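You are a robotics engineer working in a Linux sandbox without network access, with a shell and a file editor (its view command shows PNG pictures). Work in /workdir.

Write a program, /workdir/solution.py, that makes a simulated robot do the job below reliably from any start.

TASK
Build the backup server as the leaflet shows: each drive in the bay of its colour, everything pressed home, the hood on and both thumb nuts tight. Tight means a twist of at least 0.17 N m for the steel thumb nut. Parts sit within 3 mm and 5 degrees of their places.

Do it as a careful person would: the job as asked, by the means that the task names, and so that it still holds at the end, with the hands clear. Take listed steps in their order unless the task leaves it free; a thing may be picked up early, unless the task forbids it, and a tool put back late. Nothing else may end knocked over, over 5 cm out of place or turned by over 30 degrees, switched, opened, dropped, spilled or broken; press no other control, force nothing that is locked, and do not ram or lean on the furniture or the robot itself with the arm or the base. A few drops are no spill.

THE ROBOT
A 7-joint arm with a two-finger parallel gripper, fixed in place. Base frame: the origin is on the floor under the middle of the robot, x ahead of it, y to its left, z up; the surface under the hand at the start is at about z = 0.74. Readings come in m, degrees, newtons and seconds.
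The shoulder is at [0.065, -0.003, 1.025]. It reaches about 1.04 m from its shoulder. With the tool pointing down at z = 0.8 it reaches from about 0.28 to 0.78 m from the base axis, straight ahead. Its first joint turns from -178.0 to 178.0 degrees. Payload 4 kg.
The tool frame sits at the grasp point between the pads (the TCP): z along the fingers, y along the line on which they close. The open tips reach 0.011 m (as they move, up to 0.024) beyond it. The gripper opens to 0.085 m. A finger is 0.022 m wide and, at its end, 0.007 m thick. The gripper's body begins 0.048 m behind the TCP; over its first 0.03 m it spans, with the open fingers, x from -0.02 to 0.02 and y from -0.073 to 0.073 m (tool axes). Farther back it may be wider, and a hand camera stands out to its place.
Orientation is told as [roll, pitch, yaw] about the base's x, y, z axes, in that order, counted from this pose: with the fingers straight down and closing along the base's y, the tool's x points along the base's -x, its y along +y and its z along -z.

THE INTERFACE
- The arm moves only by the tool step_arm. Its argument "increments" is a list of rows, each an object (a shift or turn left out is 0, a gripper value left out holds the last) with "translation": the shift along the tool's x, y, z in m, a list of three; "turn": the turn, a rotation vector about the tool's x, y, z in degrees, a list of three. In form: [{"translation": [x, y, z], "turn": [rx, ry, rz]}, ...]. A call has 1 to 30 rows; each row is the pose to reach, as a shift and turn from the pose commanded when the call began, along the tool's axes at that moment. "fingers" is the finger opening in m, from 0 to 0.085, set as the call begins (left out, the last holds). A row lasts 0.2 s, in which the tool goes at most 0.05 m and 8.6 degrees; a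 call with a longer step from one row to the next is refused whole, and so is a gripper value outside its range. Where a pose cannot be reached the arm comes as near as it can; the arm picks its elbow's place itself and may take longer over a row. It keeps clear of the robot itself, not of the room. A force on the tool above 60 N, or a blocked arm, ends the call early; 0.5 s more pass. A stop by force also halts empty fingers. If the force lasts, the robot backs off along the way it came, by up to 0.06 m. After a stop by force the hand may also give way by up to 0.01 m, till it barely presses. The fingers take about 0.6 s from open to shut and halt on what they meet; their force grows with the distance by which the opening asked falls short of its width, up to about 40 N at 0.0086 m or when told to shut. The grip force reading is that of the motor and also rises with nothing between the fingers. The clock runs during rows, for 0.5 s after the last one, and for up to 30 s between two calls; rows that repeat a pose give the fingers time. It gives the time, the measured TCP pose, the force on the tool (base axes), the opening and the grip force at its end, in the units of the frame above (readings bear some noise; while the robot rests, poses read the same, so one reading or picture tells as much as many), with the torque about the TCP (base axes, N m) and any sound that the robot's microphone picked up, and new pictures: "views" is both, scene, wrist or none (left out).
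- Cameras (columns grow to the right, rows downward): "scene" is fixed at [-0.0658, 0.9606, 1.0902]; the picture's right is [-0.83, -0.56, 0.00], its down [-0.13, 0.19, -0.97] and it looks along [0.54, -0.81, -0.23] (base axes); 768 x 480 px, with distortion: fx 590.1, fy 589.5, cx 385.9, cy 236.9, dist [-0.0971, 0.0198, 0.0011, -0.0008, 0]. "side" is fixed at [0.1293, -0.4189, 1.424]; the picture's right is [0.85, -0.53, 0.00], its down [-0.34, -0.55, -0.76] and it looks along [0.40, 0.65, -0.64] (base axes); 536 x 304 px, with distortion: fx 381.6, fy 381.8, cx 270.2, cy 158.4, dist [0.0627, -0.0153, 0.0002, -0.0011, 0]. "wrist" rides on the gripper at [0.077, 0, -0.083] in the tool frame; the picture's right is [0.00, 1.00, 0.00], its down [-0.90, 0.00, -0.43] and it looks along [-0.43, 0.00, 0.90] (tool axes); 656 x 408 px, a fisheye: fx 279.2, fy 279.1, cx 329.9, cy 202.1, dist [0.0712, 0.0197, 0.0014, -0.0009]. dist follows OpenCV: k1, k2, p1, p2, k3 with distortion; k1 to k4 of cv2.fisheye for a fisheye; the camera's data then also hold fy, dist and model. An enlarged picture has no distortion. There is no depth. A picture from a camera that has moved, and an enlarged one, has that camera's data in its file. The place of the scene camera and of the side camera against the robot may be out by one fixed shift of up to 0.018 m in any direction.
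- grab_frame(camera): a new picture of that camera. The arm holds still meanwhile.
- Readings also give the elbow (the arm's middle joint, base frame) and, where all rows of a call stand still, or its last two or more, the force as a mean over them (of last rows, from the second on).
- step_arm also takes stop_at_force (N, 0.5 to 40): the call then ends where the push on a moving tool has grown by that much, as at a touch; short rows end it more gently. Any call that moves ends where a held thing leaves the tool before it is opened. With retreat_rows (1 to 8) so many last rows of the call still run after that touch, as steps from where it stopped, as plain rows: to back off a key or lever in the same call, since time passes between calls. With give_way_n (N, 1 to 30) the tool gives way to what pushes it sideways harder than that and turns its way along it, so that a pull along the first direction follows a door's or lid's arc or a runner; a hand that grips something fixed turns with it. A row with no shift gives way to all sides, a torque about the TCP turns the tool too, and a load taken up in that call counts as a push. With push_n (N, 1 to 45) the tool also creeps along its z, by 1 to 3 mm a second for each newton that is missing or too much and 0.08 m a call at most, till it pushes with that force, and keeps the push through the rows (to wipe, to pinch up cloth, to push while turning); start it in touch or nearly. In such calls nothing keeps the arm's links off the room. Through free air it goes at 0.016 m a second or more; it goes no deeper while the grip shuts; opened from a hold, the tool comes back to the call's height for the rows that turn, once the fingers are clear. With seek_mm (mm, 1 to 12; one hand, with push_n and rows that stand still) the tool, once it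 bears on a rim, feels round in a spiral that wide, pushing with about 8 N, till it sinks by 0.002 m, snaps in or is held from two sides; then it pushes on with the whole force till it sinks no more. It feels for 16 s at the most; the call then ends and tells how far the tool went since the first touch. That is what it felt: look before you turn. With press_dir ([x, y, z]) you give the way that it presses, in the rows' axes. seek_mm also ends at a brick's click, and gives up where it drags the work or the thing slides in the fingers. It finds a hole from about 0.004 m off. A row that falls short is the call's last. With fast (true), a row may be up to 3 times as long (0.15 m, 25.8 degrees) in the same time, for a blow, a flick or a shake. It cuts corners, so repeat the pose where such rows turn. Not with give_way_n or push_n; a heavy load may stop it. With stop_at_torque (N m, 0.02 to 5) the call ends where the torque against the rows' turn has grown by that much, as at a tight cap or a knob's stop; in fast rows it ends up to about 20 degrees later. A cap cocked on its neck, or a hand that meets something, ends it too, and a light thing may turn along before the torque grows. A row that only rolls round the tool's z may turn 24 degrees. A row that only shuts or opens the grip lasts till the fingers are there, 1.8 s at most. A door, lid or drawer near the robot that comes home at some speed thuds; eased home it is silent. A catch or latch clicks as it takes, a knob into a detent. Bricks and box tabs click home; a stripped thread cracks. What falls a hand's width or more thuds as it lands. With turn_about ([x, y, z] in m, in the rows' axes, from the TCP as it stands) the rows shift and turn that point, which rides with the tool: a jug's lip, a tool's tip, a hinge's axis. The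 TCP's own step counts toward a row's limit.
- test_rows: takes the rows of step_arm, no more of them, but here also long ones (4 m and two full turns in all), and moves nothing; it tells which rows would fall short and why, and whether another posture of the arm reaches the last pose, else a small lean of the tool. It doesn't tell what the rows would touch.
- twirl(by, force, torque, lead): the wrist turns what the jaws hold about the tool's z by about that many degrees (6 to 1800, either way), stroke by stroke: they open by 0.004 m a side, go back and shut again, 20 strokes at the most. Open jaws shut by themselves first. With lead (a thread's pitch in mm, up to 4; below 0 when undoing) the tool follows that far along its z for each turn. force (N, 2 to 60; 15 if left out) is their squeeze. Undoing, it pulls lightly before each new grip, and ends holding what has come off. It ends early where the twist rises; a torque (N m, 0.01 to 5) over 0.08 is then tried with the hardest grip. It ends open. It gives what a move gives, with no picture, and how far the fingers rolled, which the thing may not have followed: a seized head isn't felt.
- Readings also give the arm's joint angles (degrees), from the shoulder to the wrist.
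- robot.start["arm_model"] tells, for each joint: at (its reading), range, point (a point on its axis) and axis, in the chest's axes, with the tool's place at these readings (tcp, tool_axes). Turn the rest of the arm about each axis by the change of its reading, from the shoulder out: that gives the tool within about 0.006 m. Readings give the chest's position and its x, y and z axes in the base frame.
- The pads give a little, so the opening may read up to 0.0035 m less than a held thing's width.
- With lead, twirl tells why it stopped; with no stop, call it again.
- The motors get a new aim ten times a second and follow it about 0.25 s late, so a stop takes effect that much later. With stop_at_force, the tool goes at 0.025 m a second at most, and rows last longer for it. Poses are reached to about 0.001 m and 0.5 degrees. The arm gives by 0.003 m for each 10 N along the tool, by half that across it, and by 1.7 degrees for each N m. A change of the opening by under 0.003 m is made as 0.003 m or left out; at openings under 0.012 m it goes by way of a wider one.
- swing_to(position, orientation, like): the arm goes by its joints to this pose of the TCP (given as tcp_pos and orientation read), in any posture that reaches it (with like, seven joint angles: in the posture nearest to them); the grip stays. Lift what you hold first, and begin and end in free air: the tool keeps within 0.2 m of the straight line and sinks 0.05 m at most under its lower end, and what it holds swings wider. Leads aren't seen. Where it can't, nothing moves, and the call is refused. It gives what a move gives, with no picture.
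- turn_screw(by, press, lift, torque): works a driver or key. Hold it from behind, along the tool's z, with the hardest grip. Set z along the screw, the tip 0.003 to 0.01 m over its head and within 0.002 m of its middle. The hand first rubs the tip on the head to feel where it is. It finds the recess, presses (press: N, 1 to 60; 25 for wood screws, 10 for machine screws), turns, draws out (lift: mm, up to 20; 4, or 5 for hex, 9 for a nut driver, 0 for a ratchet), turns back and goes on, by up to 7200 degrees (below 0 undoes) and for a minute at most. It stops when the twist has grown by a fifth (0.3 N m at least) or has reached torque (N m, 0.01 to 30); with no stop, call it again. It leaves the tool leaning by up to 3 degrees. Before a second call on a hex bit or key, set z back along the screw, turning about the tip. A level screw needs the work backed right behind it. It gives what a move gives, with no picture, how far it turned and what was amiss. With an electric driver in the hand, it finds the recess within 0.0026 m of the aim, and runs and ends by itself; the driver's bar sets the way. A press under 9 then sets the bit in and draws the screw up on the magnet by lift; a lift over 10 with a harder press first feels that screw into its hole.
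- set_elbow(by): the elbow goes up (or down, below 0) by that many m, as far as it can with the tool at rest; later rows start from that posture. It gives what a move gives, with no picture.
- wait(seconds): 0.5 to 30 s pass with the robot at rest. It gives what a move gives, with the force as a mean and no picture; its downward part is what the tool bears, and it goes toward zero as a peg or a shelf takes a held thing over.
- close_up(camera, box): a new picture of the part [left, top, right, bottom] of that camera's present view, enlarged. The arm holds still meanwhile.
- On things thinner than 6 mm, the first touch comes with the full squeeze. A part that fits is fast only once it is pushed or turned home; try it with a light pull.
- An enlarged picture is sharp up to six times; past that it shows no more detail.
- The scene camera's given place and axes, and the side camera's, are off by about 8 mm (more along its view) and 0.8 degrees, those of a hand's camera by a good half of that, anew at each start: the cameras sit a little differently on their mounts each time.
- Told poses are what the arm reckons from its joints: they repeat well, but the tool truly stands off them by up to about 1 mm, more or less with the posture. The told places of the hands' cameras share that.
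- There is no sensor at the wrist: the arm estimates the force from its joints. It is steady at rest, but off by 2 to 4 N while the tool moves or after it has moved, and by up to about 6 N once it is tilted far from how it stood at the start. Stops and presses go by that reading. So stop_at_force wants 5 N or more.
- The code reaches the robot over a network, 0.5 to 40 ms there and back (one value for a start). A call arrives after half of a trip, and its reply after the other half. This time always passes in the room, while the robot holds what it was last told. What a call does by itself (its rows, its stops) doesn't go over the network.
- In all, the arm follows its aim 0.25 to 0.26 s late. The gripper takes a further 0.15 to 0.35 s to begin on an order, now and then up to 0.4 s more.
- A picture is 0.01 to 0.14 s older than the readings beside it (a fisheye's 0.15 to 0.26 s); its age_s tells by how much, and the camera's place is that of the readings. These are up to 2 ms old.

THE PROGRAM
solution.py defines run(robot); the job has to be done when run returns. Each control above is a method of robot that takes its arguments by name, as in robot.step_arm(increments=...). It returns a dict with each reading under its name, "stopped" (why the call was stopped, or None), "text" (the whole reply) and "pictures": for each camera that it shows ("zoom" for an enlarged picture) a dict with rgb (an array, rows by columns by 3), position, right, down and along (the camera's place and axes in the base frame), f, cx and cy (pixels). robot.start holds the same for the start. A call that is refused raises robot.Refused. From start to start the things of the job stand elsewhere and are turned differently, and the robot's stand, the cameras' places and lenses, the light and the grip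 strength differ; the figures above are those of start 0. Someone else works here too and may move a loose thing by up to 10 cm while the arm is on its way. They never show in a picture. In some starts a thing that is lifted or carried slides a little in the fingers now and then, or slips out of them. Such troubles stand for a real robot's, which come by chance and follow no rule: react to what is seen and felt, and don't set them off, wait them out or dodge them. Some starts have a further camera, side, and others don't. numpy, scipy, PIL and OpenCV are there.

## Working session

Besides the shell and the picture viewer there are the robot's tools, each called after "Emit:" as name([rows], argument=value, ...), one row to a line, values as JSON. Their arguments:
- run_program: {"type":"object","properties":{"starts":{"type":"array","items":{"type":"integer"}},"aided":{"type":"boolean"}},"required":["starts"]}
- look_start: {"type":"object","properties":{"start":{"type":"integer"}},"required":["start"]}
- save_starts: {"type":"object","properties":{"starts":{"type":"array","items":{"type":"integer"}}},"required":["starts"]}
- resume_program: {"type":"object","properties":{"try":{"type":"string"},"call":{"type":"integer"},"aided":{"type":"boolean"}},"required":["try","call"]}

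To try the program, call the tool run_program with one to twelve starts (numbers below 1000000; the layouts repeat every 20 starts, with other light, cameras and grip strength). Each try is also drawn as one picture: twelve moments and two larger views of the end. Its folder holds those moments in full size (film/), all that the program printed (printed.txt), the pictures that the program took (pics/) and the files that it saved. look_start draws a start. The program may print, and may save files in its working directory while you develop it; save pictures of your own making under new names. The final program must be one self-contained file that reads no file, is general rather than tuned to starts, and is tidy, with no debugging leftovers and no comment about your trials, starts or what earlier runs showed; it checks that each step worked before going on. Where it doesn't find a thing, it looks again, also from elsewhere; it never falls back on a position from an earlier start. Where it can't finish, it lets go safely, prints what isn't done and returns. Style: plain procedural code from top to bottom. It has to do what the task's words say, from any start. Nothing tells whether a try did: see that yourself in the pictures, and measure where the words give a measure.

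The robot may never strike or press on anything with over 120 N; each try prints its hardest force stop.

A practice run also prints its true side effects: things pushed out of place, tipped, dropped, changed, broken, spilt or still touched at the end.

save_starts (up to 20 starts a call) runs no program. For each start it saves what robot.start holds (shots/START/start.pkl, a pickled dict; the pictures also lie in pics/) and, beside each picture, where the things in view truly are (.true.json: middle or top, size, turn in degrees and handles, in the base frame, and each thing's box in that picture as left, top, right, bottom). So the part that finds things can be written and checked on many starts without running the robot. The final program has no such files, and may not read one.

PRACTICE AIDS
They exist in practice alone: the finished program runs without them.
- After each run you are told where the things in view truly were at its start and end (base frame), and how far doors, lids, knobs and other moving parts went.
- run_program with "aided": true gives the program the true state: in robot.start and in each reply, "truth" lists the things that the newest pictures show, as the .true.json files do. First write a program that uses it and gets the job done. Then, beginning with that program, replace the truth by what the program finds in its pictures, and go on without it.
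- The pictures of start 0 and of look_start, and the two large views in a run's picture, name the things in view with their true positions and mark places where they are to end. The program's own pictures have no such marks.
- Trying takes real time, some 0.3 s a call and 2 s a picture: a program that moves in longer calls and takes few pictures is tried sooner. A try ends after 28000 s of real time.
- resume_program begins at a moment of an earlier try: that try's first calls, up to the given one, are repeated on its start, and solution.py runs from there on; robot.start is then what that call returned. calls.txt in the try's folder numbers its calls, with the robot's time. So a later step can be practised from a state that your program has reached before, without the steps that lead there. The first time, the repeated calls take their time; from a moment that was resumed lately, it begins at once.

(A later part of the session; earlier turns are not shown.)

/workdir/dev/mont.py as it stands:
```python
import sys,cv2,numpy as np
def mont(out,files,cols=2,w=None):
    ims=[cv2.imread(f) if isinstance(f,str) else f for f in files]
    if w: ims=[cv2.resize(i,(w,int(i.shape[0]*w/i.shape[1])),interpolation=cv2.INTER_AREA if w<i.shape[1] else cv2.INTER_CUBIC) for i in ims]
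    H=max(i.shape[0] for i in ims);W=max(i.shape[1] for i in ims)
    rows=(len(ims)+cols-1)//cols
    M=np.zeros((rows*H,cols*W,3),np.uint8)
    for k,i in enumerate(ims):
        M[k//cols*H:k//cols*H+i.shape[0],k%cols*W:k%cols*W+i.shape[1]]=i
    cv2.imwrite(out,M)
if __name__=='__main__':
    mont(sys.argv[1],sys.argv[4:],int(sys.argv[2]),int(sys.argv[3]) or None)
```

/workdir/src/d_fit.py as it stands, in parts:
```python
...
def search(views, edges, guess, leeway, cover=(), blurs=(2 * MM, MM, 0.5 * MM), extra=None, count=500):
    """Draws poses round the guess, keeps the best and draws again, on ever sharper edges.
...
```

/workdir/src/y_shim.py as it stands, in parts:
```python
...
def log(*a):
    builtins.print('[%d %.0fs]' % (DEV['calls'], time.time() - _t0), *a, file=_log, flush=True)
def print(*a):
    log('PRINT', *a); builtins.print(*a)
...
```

```bash
cd /workdir; grep -h -B4 "push_n=45.*snap" runs/02[02]_start*/log.txt | cut -c1-230 | head -50; echo; grep -h "INSERT.*\(memory\|drive\).*fast False" -B6 runs/020_start*/log.txt | cut -c1-230
```

```text
[538 1658s]    step_ increme=2 fingers=0.0 t1289 [564.2 186.8 976.2] [-19.2, 7.3, -120.7] F [0.6, 0.0, -0.3] w0.0 J [-8, 47, -41, 62, 9, 85, 35]  
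[539 1661s]    step_ increme=14 t1293 [538.1 246.6 944.3] [0.0, 0.0, 179.9] F [0.7, 0.8, -0.9] w0.0 J [17, 37, -19, 75, 12, 70, -36]  
[540 1662s]    step_ increme=2 stop_at=12.0 t1294 [537.6 245.9 915.5] [0.0, 0.0, -179.5] F [0.6, 0.9, -0.1] w0.0 J [17, 39, -18, 78, 12, 65, -36]  
[541 1665s]    step_ increme=6 stop_at=8.0 t1296 [538.8 246.6 902.8] [0.0, -0.1, 180.0] F [0.8, -0.5, 1.0] w0.0 J [16, 40, -19, 79, 14, 64, -37] stopped in row 6: the force on the tool changed by as much as was aske 
[542 1670s]    step_ increme=10 push_n=45.0 t1299 [539.2 247.5 901.6] [-0.2, 0.1, -180.0] F [-11.9, -7.4, 44.7] w0.0 J [16, 40, -19, 79, 13, 64, -37]  ['heard: snap']
--
[444 1260s]    step_ increme=2 fingers=0.0 t1027 [583.9 152.6 984.6] [-20.0, 10.8, -93.9] F [-0.2, -1.5, 0.0] w0.0 J [-1, 52, -27, 45, 4, 101, 69]  
[445 1264s]    step_ increme=17 t1031 [516.1 200.3 949.4] [0.0, -0.1, -180.0] F [-0.7, -0.8, 0.9] w0.0 J [21, 30, -4, 84, 2, 66, -25]  
[446 1269s]    step_ increme=4 stop_at=12.0 t1036 [515.7 200.7 846.9] [0.0, -0.1, -179.9] F [-0.2, -0.2, 1.0] w0.0 J [22, 38, -3, 92, 2, 50, -26]  
[447 1272s]    step_ increme=6 stop_at=8.0 t1038 [516.1 200.9 835.6] [0.0, -0.1, -179.9] F [-0.5, 0.3, 1.6] w0.0 J [22, 39, -3, 93, 2, 49, -26] stopped in row 6: the force on the tool changed by as much as was aske 
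[448 1278s]    step_ increme=10 push_n=45.0 t1040 [516.1 200.9 834.1] [-0.1, 0.2, -179.9] F [-13.1, -6.0, 46.5] w0.0 J [22, 39, -3, 93, 2, 48, -26]  ['heard: snap']
--
[574 1587s]    step_ increme=2 fingers=0.0 t1296 [593.  241.2 982.6] [14.9, 0.3, 149.5] F [-1.7, -0.5, 1.7] w0.0 J [27, 53, -6, 36, 13, 104, -60]  
[575 1590s]    step_ increme=9 t1299 [589.1 196.6 948.3] [0.1, -0.2, -179.9] F [-0.6, -0.2, 0.6] w0.0 J [11, 41, -18, 68, 12, 74, -29]  
[576 1592s]    step_ increme=2 stop_at=12.0 t1301 [588.1 197.1 916.7] [0.0, 0.1, -179.9] F [-0.2, -0.4, 1.1] w0.0 J [11, 42, -18, 72, 13, 68, -29]  
[577 1595s]    step_ increme=6 stop_at=8.0 t1303 [590.1 197.9 903.7] [-0.2, 0.3, -179.9] F [0.0, -0.8, 1.9] w0.0 J [11, 43, -18, 72, 13, 66, -29] stopped in row 6: the force on the tool changed by as much as was aske 
[578 1602s]    step_ increme=10 push_n=45.0 t1305 [590.1 197.4 902.1] [-0.3, 0.6, -179.9] F [-12.2, -6.3, 45.0] w0.0 J [11, 43, -17, 73, 13, 66, -29]  ['heard: snap']
--
[711 1912s]    step_ increme=2 fingers=0.0 t1582 [584.4 312.9 987.9] [6.1, -5.4, 178.1] F [-0.7, 0.5, 0.5] w0.0 J [30, 54, -6, 32, 7, 102, -35]  
[712 1914s]    step_ increme=5 t1583 [588.5 295.9 950.7] [0.0, 0.0, -179.8] F [-0.5, 0.1, 1.2] w0.0 J [26, 45, -8, 56, 6, 79, -32]  
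[713 1916s]    step_ increme=2 stop_at=12.0 t1585 [589.2 295.8 915.8] [0.0, 0.1, -179.8] F [-0.4, -1.1, 2.0] w0.0 J [26, 47, -8, 60, 6, 74, -32]  
[714 1919s]    step_ increme=6 stop_at=8.0 t1587 [589.6 296.4 903.7] [-0.1, 0.3, -179.8] F [-0.4, -0.9, 2.8] w0.0 J [26, 47, -8, 62, 6, 71, -32] stopped in row 6: the force on the tool changed by as much as was aske 
[715 1926s]    step_ increme=10 push_n=45.0 t1590 [590.1 296.1 902.3] [-0.5, 0.6, -179.8] F [-11.5, -8.7, 45.0] w0.0 J [25, 47, -8, 62, 6, 71, -32]  ['heard: snap']
--
[744 2000s]    step_ increme=2 fingers=0.0 t1652 [591.6 319.1 988.4] [-3.3, -6.3, -152.8] F [-0.4, -0.1, 1.2] w0.0 J [25, 55, -16, 32, 9, 100, -7]  
[745 2002s]    step_ increme=8 t1654 [588.9 328.3 950.9] [-0.2, 0.1, 180.0] F [0.4, 0.0, 0.7] w0.0 J [28, 48, -10, 51, 7, 81, -36]  
[746 2004s]    step_ increme=2 stop_at=12.0 t1656 [588.6 328.1 914.6] [0.0, -0.4, 180.0] F [-0.5, -0.8, 2.0] w0.0 J [27, 50, -12, 54, 9, 77, -37]  
[747 2007s]    step_ increme=6 stop_at=8.0 t1658 [590.2 329.2 903.9] [-0.3, 0.3, 180.0] F [-0.8, 0.2, 1.8] w0.0 J [27, 50, -12, 56, 9, 74, -37] stopped in row 6: the force on the tool changed by as much as was aske 
[748 2013s]    step_ increme=10 push_n=45.0 t1661 [589.9 329.4 902.3] [-0.8, 0.5, -180.0] F [-12.6, -7.7, 46.0] w0.0 J [27, 50, -12, 57, 9, 73, -37]  ['heard: snap']
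--
[259 913s]    step_ increme=2 fingers=0.0 t654 [571.  197.7 987.6] [-19.0, 7.7, -91.4] F [-0.3, -1.2, 0.4] w0.0 J [-4, 61, -68, 44, 36, 107, 50]  
[260 919s]    step_ increme=28 t661 [503.5 229.6 951. ] [0.1, -0.3, 91.5] F [-0.3, -0.3, 0.5] w0.0 J [11, 33, -26, 83, 15, 67, -128]  
[261 924s]    step_ increme=4 stop_at=12.0 t666 [504.1 230.8 847.6] [-0.2, 0.1, 91.5] F [0.8, -1.0, 2.1] w0.0 J [13, 40, -23, 91, 19, 52, -132]  
[262 927s]    step_ increme=6 stop_at=8.0 t667 [506.2 230.7 837.4] [-0.3, -0.2, 91.5] F [-1.8, -0.5, 2.1] w0.0 J [13, 41, -23, 92, 19, 51, -132] stopped in row 6: the force on the tool changed by as much as was aske 
[263 935s]    step_ increme=10 push_n=45.0 t670 [507.8 234.3 831.2] [-0.9, -0.1, 91.6] F [-9.3, -4.2, 45.1] w0.0 J [14, 42, -22, 92, 20, 50, -132]  ['heard: snap']
--
[631 1982s]    step_ increme=2 fingers=0.0 t1583 [593.2 190.7 982.3] [15.1, 0.5, 149.1] F [-1.0, 1.2, -0.1] w0.0 J [29, 49, 14, 46, 0, 98, -50]  
[632 1984s]    step_ increme=9 t1585 [588.3 145.2 948.2] [0.1, 0.0, 179.5] F [0.8, 0.3, 0.4] w0.0 J [17, 37, 4, 73, -2, 71, -14]  
[633 1986s]    step_ increme=2 stop_at=12.0 t1587 [589.3 145.8 915. ] [0.1, 0.0, 179.5] F [0.4, -0.1, 1.6] w0.0 J [17, 38, 4, 76, -2, 66, -14]  
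[634 1988s]    step_ increme=6 stop_at=8.0 t1589 [589.2 145.9 903. ] [0.1, 0.0, 179.5] F [0.0, 0.8, 1.8] w0.0 J [17, 39, 4, 77, -2, 64, -14] stopped in row 5: the force on the tool changed by as much as was aske 
[635 1995s]    step_ increme=10 push_n=45.0 t1592 [589.2 145.6 901.6] [-0.1, 0.3, 179.5] F [-12.1, -2.9, 44.3] w0.0 J [17, 39, 3, 77, -2, 63, -14]  ['heard: snap']
--
[939 2657s]    step_ increme=2 fingers=0.0 t2243 [584.5 280.2 988.2] [6.3, -5.3, 177.9] F [-0.3, 0.8, -2.7] w0.0 J [30, 50, 2, 40, 1, 98, -30]  
[940 2658s]    step_ increme=5 t2245 [589.3 262.4 951.9] [-0.2, -0.2, 179.7] F [-0.9, 0.3, -4.1] w0.0 J [26, 43, 0, 61, -1, 77, -26]  
[941 2659s]    step_ increme=2 stop_at=12.0 t2247 [589.3 262.1 916.7] [-0.1, 0.2, 179.7] F [2.4, 0.6, -2.7] w0.0 J [26, 44, 1, 65, 0, 71, -26]  
[942 2662s]    step_ increme=6 stop_at=8.0 t2249 [589.4 263.3 903.2] [0.3, 0.1, 179.7] F [2.0, -1.1, 0.6] w0.0 J [27, 45, 1, 66, 0, 70, -26] stopped in row 6: the force on the tool changed by as much as was aske 
[943 2666s]    step_ increme=10 push_n=45.0 t2251 [590.3 263.3 901.7] [-0.1, 0.4, 179.7] F [-9.9, -5.1, 44.9] w0.0 J [27, 45, 1, 66, 0, 69, -26]  ['heard: snap']

[51 203s]    step_ increme=6 push_n=2.0 give_wa=2.0 t131 [479.3 374.8 829.3] [-1.5, 0.0, -89.7] F [4.6, 0.9, 2.9] w0.0 J [44, 47, 5, 77, -6, 58, 53]  
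[52 205s]    step_ increme=2 stop_at=15.0 t132 [477.8 374.3 838.1] [-1.8, -0.2, -89.6] F [0.4, 0.4, -0.5] w0.0 J [44, 46, 5, 76, -6, 59, 53]  
[53 206s]    step_ increme=2 stop_at=12.0 t133 [478.8 382.1 831.4] [-0.4, 0.2, -90.0] F [0.8, 0.1, -1.8] w0.0 J [45, 46, 6, 77, -6, 57, 52]  
[54 207s]    step_ increme=5 stop_at=7.0 t135 [479.1 381.  817.5] [0.3, 0.1, -90.0] F [0.9, 0.1, -1.8] w0.0 J [45, 47, 6, 79, -5, 54, 52]  
[55 211s]    step_ increme=10 push_n=40.0 give_wa=2.0 t137 [479.4 381.6 813. ] [0.9, 0.5, -90.0] F [0.2, -1.2, 38.1] w0.0 J [45, 47, 6, 79, -5, 53, 51]  
[56 215s]    step_ increme=6 push_n=2.0 give_wa=2.0 t139 [475.4 378.2 813.4] [0.1, -0.7, -89.5] F [3.1, 1.3, 2.9] w0.0 J [46, 48, 6, 79, -4, 54, 51]  
[56 215s] INSERT far memory True fast False [-3.6 -3.7 -4.6] 
--
[103 399s]    step_ increme=2 stop_at=15.0 t280 [475.6 376.  840.8] [0.0, 1.0, -89.9] F [1.1, 0.5, -0.9] w4.0 J [45, 44, 5, 79, -5, 56, 52]  
[104 401s]    step_ increme=2 stop_at=12.0 t281 [478.9 381.3 831.2] [-0.3, 0.1, -89.9] F [2.1, 1.7, -0.8] w4.0 J [45, 46, 6, 77, -5, 57, 52]  
[105 403s]    step_ increme=5 stop_at=7.0 t282 [479.1 381.4 830.9] [0.0, 0.1, -89.8] F [0.9, 1.4, -0.3] w4.0 J [45, 46, 5, 78, -5, 56, 52] stopped in row 3: the force on the tool changed by as much as was aske 
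[106 444s]    step_ increme=10 push_n=8.0 seek_mm=9.0 t300 [488.  381.8 828.6] [0.5, 0.3, -89.7] F [3.2, -0.6, 7.0] w4.0 J [44, 47, 4, 76, -4, 56, 51]  ['the tool went since the first touch: [0.0089, 0.0005, -0.0021]']
[107 450s]    step_ increme=10 push_n=40.0 give_wa=2.0 t302 [489.6 382.6 826. ] [3.6, 0.0, -89.4] F [-0.6, -1.1, 40.3] w4.0 J [46, 46, 6, 79, -2, 52, 50]  
[108 454s]    step_ increme=6 push_n=2.0 give_wa=2.0 t304 [489.8 379.9 823.6] [2.2, -1.3, -89.6] F [3.6, 0.2, 2.5] w4.0 J [46, 47, 5, 77, -2, 55, 50]  
[108 454s] INSERT far memory True fast False [11.8 -1.9  4.7] 
--
[205 803s] FOLLOW_BASE [509.9 329.7 748.2] y0.1 t[-0.  0.] ERR [-0.  -0.3  0.2] dyaw 0.1 tilt 0/0 
[205 803s] BRING_OVER_SEAT far memory True ERR [2.  0.3 0.4] dyaw 0.1 tilt 0/44 
[206 807s]    step_ increme=2 stop_at=12.0 t561 [479.3 381.6 824.6] [-0.2, 0.1, -179.9] F [1.2, 1.7, -1.6] w68.0 J [39, 47, -6, 78, 5, 55, -46]  
[207 811s]    step_ increme=5 stop_at=7.0 t562 [480.3 382.2 814.4] [0.1, 0.2, -179.9] F [1.4, 0.4, 2.1] w68.0 J [39, 48, -6, 78, 6, 54, -46]  
[208 820s]    step_ increme=10 push_n=40.0 give_wa=2.0 t565 [483.8 383.3 803. ] [0.3, 0.6, -179.8] F [-0.2, -2.0, 38.9] w68.0 J [40, 50, -5, 77, 6, 53, -46]  
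[209 825s]    step_ increme=6 push_n=2.0 give_wa=2.0 t566 [483.4 382.5 803.7] [1.5, -0.5, 179.8] F [3.7, 3.3, 4.8] w68.0 J [40, 50, -5, 75, 6, 56, -46]  
[209 825s] INSERT far memory True fast False [ 4.5  0.4 -7.9] 
```

```bash
cd /workdir; cat dev/off.py; python dev/sum.py runs/022_start*
```

```text
import glob,pickle,json,cv2,numpy as np,time,sys,os
for f in sorted(glob.glob('/workdir/src/[a-m]_*.py')): exec(compile(open(f).read(),f,'exec'))
sys.path.insert(0,'/workdir/dev')
from mont import mont
def load(run,rgb=True):
    d=pickle.load(open(run+'/views.pkl','rb')); V=d['views']
    fs=sorted(glob.glob(run+'/pics/*zoom.png'),key=lambda f:int(os.path.basename(f).split('_')[0]))
    fs=fs[-len(V):] if len(fs)>len(V) else fs
    for v,f in zip(V,fs):
        v['file']=f
        if rgb: v['rgb']=cv2.imread(f)[:,:,::-1].copy()
    world.clear()
    world.update(mount=d.get('mount'),mount_error=np.zeros(6),base=None,board=None,stands=[],surveys=0,snaps=0,shoulder=np.array([.06,0,1.025]),links=[.4208,.3143,.3095],reach=0.717,opening=.085,
        reading={'grip_width':.085},parts={name: dict(kind=kind, colour=colour, pose=None, home=False,handled=False,fast=False,looks=0,presses=0,refused=[],checked=np.zeros(3)) for name, kind, colour in STEPS})
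    return V
def pic(v):
    if 'rgb' not in v: v['rgb']=cv2.imread(v['file'])[:,:,::-1].copy()
    return v
def restore(v):
    world.update(pickle.loads(pickle.dumps(v['state']))); world['tool']=v['tool']; world['reading']={'grip_width':v['opening']}
def truths(V):
    T={}
    for v in V:
        for t in v['truth'] or []: T[(t['name'],tuple(t.get('centre',())))]=t
    return list(T.values())
def draw(v,frame,edges,cover=(),col=(0,255,255),im=None,sc=1,all=False):
    if im is None: im=cv2.resize(np.clip(v['rgb'][:,:,::-1]*1.5,0,255).astype(np.uint8),None,fx=sc,fy=sc,interpolation=cv2.INTER_CUBIC)
    e=edges if all else edges[in_sight(v,frame,edges,cover)]
    for a,b in project(v,carry(frame,e[:,:2])):
        cv2.line(im,tuple(((a+.5)*sc*16-8).astype(int)),tuple(((b+.5)*sc*16-8).astype(int)),col,1,cv2.LINE_AA,4)
    return im
def fmt(T):
    t,y=tilt_and_yaw(T[:3,:3]); return '%s yaw %.1f tilt %s'%(np.round(T[:3,3]*1000,1),y,np.round(t[:2],1))
NAMES={'cooling fan':'fan','dust filter':'filter','clear server hood':'hood','memory module':'memory','heat sink':'sink','boot stick':'stick','steel thumb nut':'nut'}
def kind_of(t): return 'drive' if 'disk drive' in t['name'] else NAMES.get(t['name'])
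def tpose(t):
    k=kind_of(t); c=np.array(t['centre'],float)
    if k=='hood': c[2]+=0.0705
    return pose(c,turn(UP*(t['yaw']+90)))
## runs/022_start47
  far memo: DROP@52 seat R.85/3(74/90) noplan S R.43/358 R.47/381 S R.44/361 R.49/458 R.42/366 R.82/2(7/0) noplan S R.37/358 R.46/361 R.54/453 R.41/453 S R.45/364 R.40/362 R.42/420 R.43/454 S R.46/462 R.42/368 R.44/361 R.40/405 FAILED@234
  near mem: DROP@249 src R1./0 P4 I* h-0.3
  boot sti: DROP@292 src R.98/0 P9 I* h-0.2
  heat sin: DROP@335 seat R.86/0(72/69) P32via R.91/2(98/90) P40via !still !pick@367 R.92/1(90/90) P40via R.87/1 P40 !still !pick@397 R.98/0 P40 I* h1.4
  fan: DROP@437 src R1./1 P20 I h-1.0
  filter: DROP@479 src R1./1 P6 I h-0.5
  blue dri: DROP@522 seat h1.4 press h1.2 press h0.1
  green dr: DROP@564 seat R.49/72 S R.72/27 P15 !still !pick@606 R.89/1(114/113) P15via R.98/1(90/90) P15 I* h-0.6
  yellow d: DROP@667 src R1./1 P15 I* h-0.2
  orange d: DROP@710 seat R.84/20 P70 !still !pick@724 R.80/25 P70 !still !pick@732 R.97/1(93/88) P15 I* h-0.4
  red driv: DROP@773 seat R.94/1(172/9) P70 I* h-0.1
  near nut: DROP@843 src R.73/1 P23 I h5.9 T h-0.6
  far nut: DROP@899 seat h5.7 T h0.1
## runs/022_start48
  far memo: DROP@50 seat h4.5[1,0,-1|4/4] FORCE@61 press R.83/1(90/90) noplan S R.42/363 S R.39/367 R.41/383 R.55/26 S R.39/362 R.35/366 R.37/453 R.39/456 FAILED@162
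  near mem: DROP@178 seat R.76/3(7/0) P4 I R1./1(0/1) P4 !pick@221 R1./1 P4 !pick@236 R1./1 P4 !pick@251 R1./1 P4 !pick@266 R1./1 P4 !pick@281 R1./1 P4 !pick@296 R1./1 P4 !pick@311 R1./1 P4 !pick@326 R1./1 P4 !pick@341 FAILED@345
  boot sti: DROP@360 src R.91/0 P9 I* h0.4
  heat sin: DROP@437 seat h0.8 press h0.1
  fan: DROP@470 seat h6.2 press h-0.5
  filter: DROP@503 seat R.93/1(50/50) P6via R.96/0 P6 I h-0.7
  blue dri: DROP@567 seat h1.3 press h0.8
  green dr: DROP@600 seat R.92/1(116/64) P15 I* h-0.8
  yellow d: DROP@647 src R1./0 P15 SLIP@661 !pick@663 R1./0 P15 I* h-0.6
  orange d: DROP@704 seat h1.1 press h-0.4
  red driv: DROP@737 seat h0.4 press h-0.4
  near nut: DROP@793 src R.99/0 P23 I h5.7 T h-1.5
  far nut: DROP@848 src R1./1 P23 I h6.3 T h0.0
## runs/022_start52
  far memo: DROP@50 seat R.81/2(89/90) noplan S R.41/399 S R.47/413 R.38/399 R.39/401 R.45/396 R.79/3(4/0) noplan S R.49/400 R.40/401 R.39/416 R.40/488 S R.41/400 R.47/399 R.39/401 R.40/415 R.36/410 S R.44/403 R.39/463 R.39/408 R.37/428 FAILED@236
  near mem: DROP@252 seat h1.5[1,0,-3|4/9] press h5.0[1,0,5|1/9] press h2.6[1,0,2|2/9]
  boot sti: DROP@293 src R.98/1 P9 I* h-0.4
  heat sin: DROP@337 seat R.83/3(98/90) P32via !still !pick@351 R.87/6(98/90) P32via !still !pick@359 R.89/4(97/90) P32via R.72/12 R.69/4(95/90) R.98/1(90/90) P40via !still !pick@394 R.98/1(90/90) P40via R.63/2(101/180) R.63/3(102/180) P32via !still !pick@423 R.73/2(101/180) P32via !still !pick@431 R.67/8(88/180) R.56/1(0/180) R.66/15 S R.66/6(100/180) R.62/5(101/180) P32via !still !pick@481 R.60/11 R.64/6(87/180) R.67/2(101/180
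  fan: DROP@555 seat R.95/2(8/9) P20 I h-0.3
  filter: DROP@602 seat h-0.4[-2,-3,-15|1/5]
  blue dri: DROP@624 seat h0.9 press h0.6
  green dr: DROP@657 seat R.90/1(6/6) P70 I* h-0.6
  yellow d: DROP@703 seat R.97/2(9/9) P70 I* h-0.1
  orange d: DROP@749 seat R.98/1(44/44) P15 I* h-0.3
  red driv: DROP@796 seat R.99/2(19/19) P15 I* h0.1
  near nut: DROP@866 seat h5.0 T h-0.7
  far nut: DROP@901 seat R.67/183 R.61/181 R.37/166 S R.56/61 R.52/58 R.56/430 R.55/426 R.74/451 noplan S R.52/479 R.58/473 R.51/476 R.53/427 R.49/87 S R.04/98 R.52/429 R.52/471 R.55/432 R.51/426 S R.53/82 FAILED@1081
## runs/022_start53
  far memo: DROP@49 src R1./1 P4 I* h-0.4
  near mem: DROP@93 seat R.72/18 R.73/26 P4 !pick@116 R.68/10 R.54/19 S R.40/460 R.51/21 R.65/10 R.74/16 noplan S R.43/461 R.38/459 R.41/464 R.65/41 R.66/19 R.64/24 R.10/307 S R.48/461 R.40/460 R.41/461 R.39/530 S R.45/464 R.45/461 R.39/459 R.53/464 R.10/303 FAILED@286
  boot sti: DROP@302 seat R.10/92 S R.90/1(90/90) noplan S R.79/2(89/90) noplan S R.82/1(90/90) noplan S R.90/1(90/90) noplan S R.81/2(90/90) noplan S R.91/1(90/90) noplan S R.91/1(90/90) noplan FAILED@489
  heat sin: DROP@659 src FAILED@661
  fan: DROP@677 seat R1./0 P20 I h-0.7
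  filter: DROP@723 seat R.91/0(68/69) P6via R.88/1(90/90) P6via R1./1 P6 I h0.1
  blue dri: DROP@804 seat R.88/0(90/90) P70via R.98/0(90/90) P70 I h0.5[-1,1,1|0/180] press h1.5[0,0,2|0/180] press h-0.5[-0,0,-0|0/180]
  green dr: DROP@889 src R1./1 P15 I* h-0.5
  yellow d: DROP@932 seat h0.9 press h-0.3
  orange d: DROP@965 seat R.93/1(154/26) P70 I* h-0.2
  red driv: DROP@1012 seat R.96/2(142/38) noplan S R.63/4(39/38) R.92/1(142/38) P70 I* h-0.2
  hood: R.96/1 P16 !ins@1100 R1./0 P16 FORCE@1122 I h14.3[-2,2,-0|2/1] press R.98/2(0/2) P16 FORCE@1164 I h12.9[3,1,-3|3/1] press R.95/2(0/2) P16 FORCE@1206 I R.86/4(0/3) P16 I R.96/1(0/1) P16 I FAILED@1263
  near nut: DROP@1300 src R1./1 P23 !ins@1327 R.98/1 P23 !ins@1357 R1./1 noplan S R.98/1 P23 !ins@1409 R.99/1 P23 !ins@1439 FAILED@1444
  far nut: DROP@1459 seat R.67/124 R.83/125 noplan S R.52/121 R.61/180 R.61/185 R.61/219 R.53/666 R.50/655 S R.58/82 R.65/85 R.51/123 R.74/225 P23 !pick@1559 S R.49/122 R.61/183 R.67/195 R.57/220 R.44/684 R.54/589 S R.52/120 R.60/222 R.58/243 R.54/241 R.59/680 R.55/683 R.44/635 S R.53/108 R.73/222 P23 !pick@1692 FAILED@1692
```

```bash
cd /workdir; awk -F'[][ ]' '$2>=176 && $2<=237' runs/022_start48/log.txt | grep -v PIC | cut -c1-215 | grep -v "CLOSEST" | sed 's/ J \[[^]]*\]//' | awk 'NR<=60'
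```

```text
[176 606s]    step_ increme=4 stop_at=12.0 t450 [507.1 284.1 875.4] [-0.2, 0.3, -90.0] F [-0.5, -0.4, 0.5] w4.0  
[177 608s]    step_ increme=2 fingers=0.016 t451 [507.1 284.1 875.4] [-0.2, 0.3, -90.0] F [-0.6, -0.4, 0.6] w16.0  
[178 610s]    step_ increme=2 fingers=0.0 t452 [507.1 284.1 875.5] [-0.2, 0.3, -90.0] F [-0.7, -0.4, 0.6] w0.0  
[178 610s] === DROPPED near memory seat [507.  284.6 850.3] y0.0 t[0.3 0.2]
[179 611s]    step_ increme=2 fingers=0.006 t454 [507.1 284.1 875.4] [-0.2, 0.3, -90.0] F [-0.6, -0.5, 0.7] w6.0  
[180 613s]    step_ increme=4 stop_at=12.0 t456 [506.9 284.4 916.4] [-0.1, 0.3, -90.0] F [-0.4, 0.2, -0.4] w6.0  
[181 614s]    step_ increme=9 fingers=0.006 t458 [438.2 207.5 977.1] [19.9, 18.1, -84.7] F [0.7, 0.2, 0.8] w6.0  
[183 618s]    step_ increme=10 fingers=0.085 t462 [570.3 247.4 987. ] [-19.4, 8.0, -91.5] F [0.2, -0.3, 0.4] w84.8  
[184 619s] FOLLOW_BASE [560.5 230.5 747.9] y0.0 t[-0. -0.] ERR [ 0.5  0.5 -0.1] dyaw 0.0 tilt 0/0 
[184 620s] CHECK_SEAT near memory False  
[185 622s]    step_ increme=9 fingers=0.085 t465 [494.9 165.1 963.6] [4.4, 32.9, -88.4] F [1.5, -1.2, 0.6] w84.8  
[187 625s]    step_ increme=10 fingers=0.085 t468 [517.4 282.3 953.3] [-3.5, -6.0, -89.9] F [0.0, -0.1, 0.4] w84.8  
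[188 626s] RECOGNISE near memory 0.76 [506.6 290.5 803.2] y-2.6 t[-6.3  2.1] ERR [ 0.6 -2.5 -1.8] dyaw -0.6 tilt 7/0 
[188 627s] PLAN near memory ('cost 0.1', '[507.4 291.  828.6] y-92.7 t[0.7 1.8]', 'w 4 open 18', 'twist 0', 'None') 0s
[189 629s]    step_ increme=2 fingers=0.018 t471 [517.8 282.5 954.2] [-3.7, -6.0, -89.9] F [0.0, -0.6, 0.6] w18.0  
[190 630s]    step_ increme=4 t473 [508.2 290.9 952.9] [-1.8, 0.4, -92.7] F [0.8, 0.1, 1.3] w18.0  
[191 633s]    step_ increme=4 stop_at=12.0 t477 [508.7 291.2 867.9] [-2.0, 0.9, -92.7] F [0.6, -1.0, 0.6] w18.0  
[192 634s] STILL_THERE near memory True ERR [ 0.6 -2.5 -1.8] dyaw -0.6 tilt 7/0 
[193 635s]    step_ increme=2 t478 [508.  291.5 857.2] [-1.7, 0.5, -92.7] F [0.3, -0.9, 0.4] w18.0  
[194 636s]    step_ increme=3 stop_at=9.0 t480 [507.9 290.6 828.5] [-1.8, 0.5, -92.7] F [0.4, -0.2, 1.5] w18.0  
[195 638s]    step_ increme=2 fingers=0.0 t481 [508.3 290.2 829. ] [-1.9, 0.8, -92.6] F [-0.1, -0.2, 1.3] w4.0  
[196 642s]    step_ increme=4 stop_at=20.0 t483 [507.9 290.2 858.9] [-1.8, 0.8, -92.7] F [-0.5, 1.0, 1.8] w4.0  
[197 644s]    step_ increme=6 t485 [502.1 280.  971.9] [0.2, 6.6, -89.9] F [0.6, -0.1, -0.2] w4.0  
[198 653s]    step_ increme=5 stop_at=12.0 t491 [501.7 279.9 838.9] [-0.3, 7.5, -89.9] F [0.3, -0.2, 1.3] w4.0  
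[199 654s] FOLLOW_BASE [560.5 230.9 747.7] y0.0 t[ 0. -0.] ERR [ 0.5  0.9 -0.3] dyaw 0.0 tilt 0/0 
[199 654s] BRING_OVER_SEAT near memory True ERR [ 0.6 -1.8 -2.7] dyaw 0.1 tilt 1/7 
[200 656s]    step_ increme=2 stop_at=12.0 t492 [502.1 280.3 831.9] [0.0, 6.8, -89.9] F [0.5, -0.7, 1.5] w4.0  
[201 660s]    step_ increme=5 stop_at=7.0 t494 [500.7 280.3 827.5] [-0.4, 6.5, -90.1] F [-1.7, -0.8, 1.9] w4.0 stopped in row 4: the force on the tool changed by as much as was aske 
[202 708s]    step_ increme=10 push_n=8.0 seek_mm=4.0 t511 [500.  282.4 826.1] [0.1, 7.4, -89.7] F [-4.6, 4.9, 10.5] w4.0  ['the tool went since the first touch: [-0.0008, 0.0023, -0.
[203 715s]    step_ increme=10 push_n=40.0 give_wa=2.0 t513 [498.6 283.4 823.4] [2.4, 7.5, -89.5] F [-4.7, -2.6, 40.7] w4.0  
[204 720s]    step_ increme=6 push_n=2.0 give_wa=2.0 t515 [493.4 280.3 822.1] [1.9, 7.1, -89.1] F [-0.4, -1.7, 0.5] w4.0  
[204 720s] INSERT near memory True fast False [-8.3  0.5  3.7] 
[205 723s]    step_ increme=2 fingers=0.01 t516 [493.1 280.5 822.5] [1.9, 7.1, -89.1] F [-1.7, -1.3, 1.5] w10.0  
[206 727s]    step_ increme=4 stop_at=12.0 t518 [492.3 280.2 862.1] [1.9, 7.1, -89.1] F [0.1, -1.0, 0.2] w10.0  
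[207 729s]    step_ increme=9 fingers=0.01 t521 [435.5 220.1 980.5] [20.5, 14.6, -84.1] F [-0.2, 0.7, 0.4] w10.0  
[209 732s]    step_ increme=10 fingers=0.085 t524 [573.9 234.1 983.1] [-20.1, 11.6, -90.9] F [0.2, -0.8, 0.5] w85.2  
[210 733s] FOLLOW_BASE [560.4 230.4 748.4] y0.0 t[-0. -0.] ERR [0.4 0.5 0.4] dyaw 0.0 tilt 0/0 
[210 733s] CHECK_SEAT near memory False  
[211 736s]    step_ increme=16 fingers=0.085 t529 [492.  277.3 958.4] [2.4, -5.9, -28.8] F [-0.4, -0.8, 0.8] w85.2  
[213 739s]    step_ increme=13 fingers=0.085 t532 [584.5 210.5 970.7] [-13.2, 28.9, -63.7] F [0.5, -1.3, 1.0] w85.2  
[214 741s] RECOGNISE near memory 1.02 [495.  285.6 792.8] y0.5 t[0. 0.] ERR [ 1.   0.6 -0.2] dyaw -0.5 tilt 0/1 
[214 741s] PLAN near memory ('cost 0.1', '[495.  285.6 818.2] y-89.5 t[0. 0.]', 'w 4 open 18', 'twist 0', 'None') 0s
[215 743s]    step_ increme=2 fingers=0.018 t535 [584.5 210.5 970.9] [-13.1, 28.9, -63.6] F [0.5, -1.4, 0.9] w18.4  
[216 745s]    step_ increme=10 t538 [494.8 285.9 965.6] [-0.1, 0.1, -89.5] F [1.5, -0.2, 0.2] w18.4  
[217 749s]    step_ increme=4 stop_at=12.0 t543 [494.3 285.  854.1] [-0.1, 0.1, -89.5] F [1.1, -0.6, 1.4] w18.4  
[218 750s] STILL_THERE near memory True ERR [ 1.   0.6 -0.2] dyaw -0.5 tilt 0/1 
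[219 750s]    step_ increme=2 t544 [494.9 285.5 842.3] [0.1, -0.4, -89.5] F [1.1, -0.6, 1.8] w18.4  
[220 752s]    step_ increme=3 stop_at=9.0 t545 [496.5 285.5 837.8] [0.5, -0.2, -89.5] F [0.1, -0.8, 1.9] w18.4 stopped in row 2: the force on the tool changed by as much as was aske 
[221 754s]    step_ increme=5 t547 [495.9 285.6 887.7] [0.0, 0.0, -89.5] F [0.5, -2.0, 0.8] w18.4  
[222 756s]    step_ increme=10 fingers=0.018 t549 [434.2 233.1 984.1] [20.1, 10.7, -85.0] F [-0.3, 0.0, 1.7] w18.4  
[224 760s]    step_ increme=10 fingers=0.085 t553 [573.  220.  979.6] [-20.2, 15.5, -92.3] F [0.5, -1.2, 0.9] w85.2  
[225 761s] FOLLOW_BASE [560.3 230.4 748.4] y0.0 t[0. 0.] ERR [0.3 0.4 0.4] dyaw 0.0 tilt 0/0 
[225 763s] CHECK_SEAT near memory False  
[226 765s]    step_ increme=7 fingers=0.085 t556 [520.4 164.3 965.5] [-4.8, 32.6, -91.6] F [1.2, -1.8, 0.9] w85.2  
[228 768s]    step_ increme=13 fingers=0.085 t559 [507.4 281.2 955.4] [-0.9, -6.2, -120.2] F [-0.3, -0.9, 1.9] w85.2  
[229 770s] RECOGNISE near memory 1.02 [494.6 285.3 792.8] y-179.6 t[0. 0.] ERR [ 0.6  0.3 -0.2] dyaw -0.6 tilt 0/0 
[229 771s] PLAN near memory ('cost 0.1', '[494.6 285.3 818.2] y-89.6 t[0. 0.]', 'w 4 open 18', 'twist 0', 'None') 0s
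[230 773s]    step_ increme=2 fingers=0.018 t562 [507.4 281.2 955.6] [-0.9, -6.1, -120.2] F [-0.2, -0.9, 1.9] w18.0  
[231 775s]    step_ increme=7 t564 [495.1 285.1 954.7] [0.0, 0.0, -89.4] F [0.4, 0.0, 0.6] w18.0  
[232 778s]    step_ increme=4 stop_at=12.0 t569 [494.3 285.3 853.3] [-0.1, 0.0, -89.4] F [-0.4, -0.6, 1.1] w18.0  
```

```bash
cd /workdir; grep -n "RECOGNISE" runs/022_start*/log.txt | grep "tilt [0-9]*/\(9[0-9]\|8[0-9]\|1[0-9][0-9]\|[4-7][0-9]\)" | grep -v " 0\.[0-6]" | sed 's/runs.022_start//; s/log.txt:[0-9]*://' | awk '{print $1,$4,$5,$6,$NF}' | column -c 200
```

```text
bash: column: command not found
```

```bash
cd /workdir; grep "RECOGNISE" runs/022_start*/log.txt | grep "tilt [0-9]*/\(9[0-9]\|8[0-9]\|1[0-9][0-9]\|[4-7][0-9]\) " | grep -v " 0\.[0-6]" | sed 's/runs.022_start//; s/.log.txt//' | awk '{printf "%s %s %s %s %s | ", $1,$4,$5,$6,$0~/\)$/?$(NF-1):$NF}'; echo; python - <<'E'
exec(open('/workdir/dev/r1.py').read().split("if __name__")[0])
import re
E
```

```text
47:[363 heat sink 0.91 98/90 | 47:[602 green drive 0.72 14/113 | 47:[720 orange drive 0.84 0/88 | 47:[728 orange drive 0.80 0/88 | 48:[72 far memory 0.83 90/90 | 52:[60 far memory 0.81 89/90 | 52:[347 heat sink 0.83 98/90 | 52:[355 heat sink 0.87 98/90 | 52:[365 heat sink 0.89 97/90 | 52:[390 heat sink 0.98 90/90 | 52:[427 heat sink 0.73 101/180 | 53:[831 blue drive 0.98 90/90 | 
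```

```bash
cd /workdir; grep "RECOGNISE" runs/022_start*/log.txt | python -c "
import sys,re
for l in sys.stdin:
    m=re.search(r'start(\d+)/log.txt:\[(\d+) .*RECOGNISE (\w+ ?[a-z]*) (\d\.\d\d).*tilt (\d+)/(\d+)',l)
    if m and int(m.group(6))>35 and float(m.group(4))>.8: print(m.group(1),m.group(2),m.group(3),m.group(5)+'/'+m.group(6),end=' | ')
"
```

```text
47 62 far memory 74/90 | 47 346 heat sink 72/69 | 47 363 heat sink 98/90 | 47 372 heat sink 90/90 | 47 610 green drive 114/113 | 47 631 green drive 90/90 | 47 720 orange drive 0/88 | 47 736 orange drive 93/88 | 48 72 far memory 90/90 | 48 513 filter 50/50 | 48 610 green drive 116/64 | 52 60 far memory 89/90 | 52 347 heat sink 98/90 | 52 355 heat sink 98/90 | 52 365 heat sink 97/90 | 52 390 heat sink 90/90 | 52 398 heat sink 90/90 | 52 759 orange drive 44/44 | 53 338 boot stick 90/90 | 53 390 boot stick 90/90 | 53 412 boot stick 90/90 | 53 434 boot stick 90/90 | 53 456 boot stick 90/90 | 53 489 boot stick 90/90 | 53 733 filter 68/69 | 53 750 filter 90/90 | 53 814 blue drive 90/90 | 53 831 blue drive 90/90 | 53 1022 red drive 142/38 | 53 1052 red drive 142/38 | 
```

```bash
cd /workdir; time python dev/r1.py "022_start47:631:green drive" "022_start47:736:orange drive" "022_start53:814:blue drive" "022_start53:750:filter" "022_start48:72:far memory" "022_start52:60:far memory"
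```

```text
022_start47:631:green drive 0.98 [-135.6   14.8   34.6] yaw 99.5 tilt [-88.6 -14.7] err [ 0.1 -0.  -0.6] tilt 90/90 yaw 9.0
022_start47:736:orange drive 0.97 [-21.4  66.1  93.4] yaw -1.7 tilt [ 2.5 92.5] err [-0.3  0.2 -0.8] tilt 93/88 yaw -91.0
022_start53:814:blue drive 0.88 [28.3  9.  65.1] yaw 1.2 tilt [-89.6  -1.5] err [ 0.  -0.   0.3] tilt 90/90 yaw -3.0
022_start53:750:filter 0.88 [-159.7   13.9   28.9] yaw 134.1 tilt [-64.6 -62.9] err [-0.5  0.5 -0.9] tilt 90/90 yaw -136.0
022_start48:72:far memory 0.83 [-41.5  56.3  39.1] yaw 177.4 tilt [ -3.4 -90.3] err [ 0.   0.8 -1.1] tilt 90/90 yaw -92.0
022_start52:60:far memory 0.81 [-29.7  76.1  41.1] yaw -168.7 tilt [-15.7  87.1] err [1.4 1.  0.8] tilt 89/90 yaw -80.0
real	0m19.620s
user	0m18.539s
sys	0m1.445s
```

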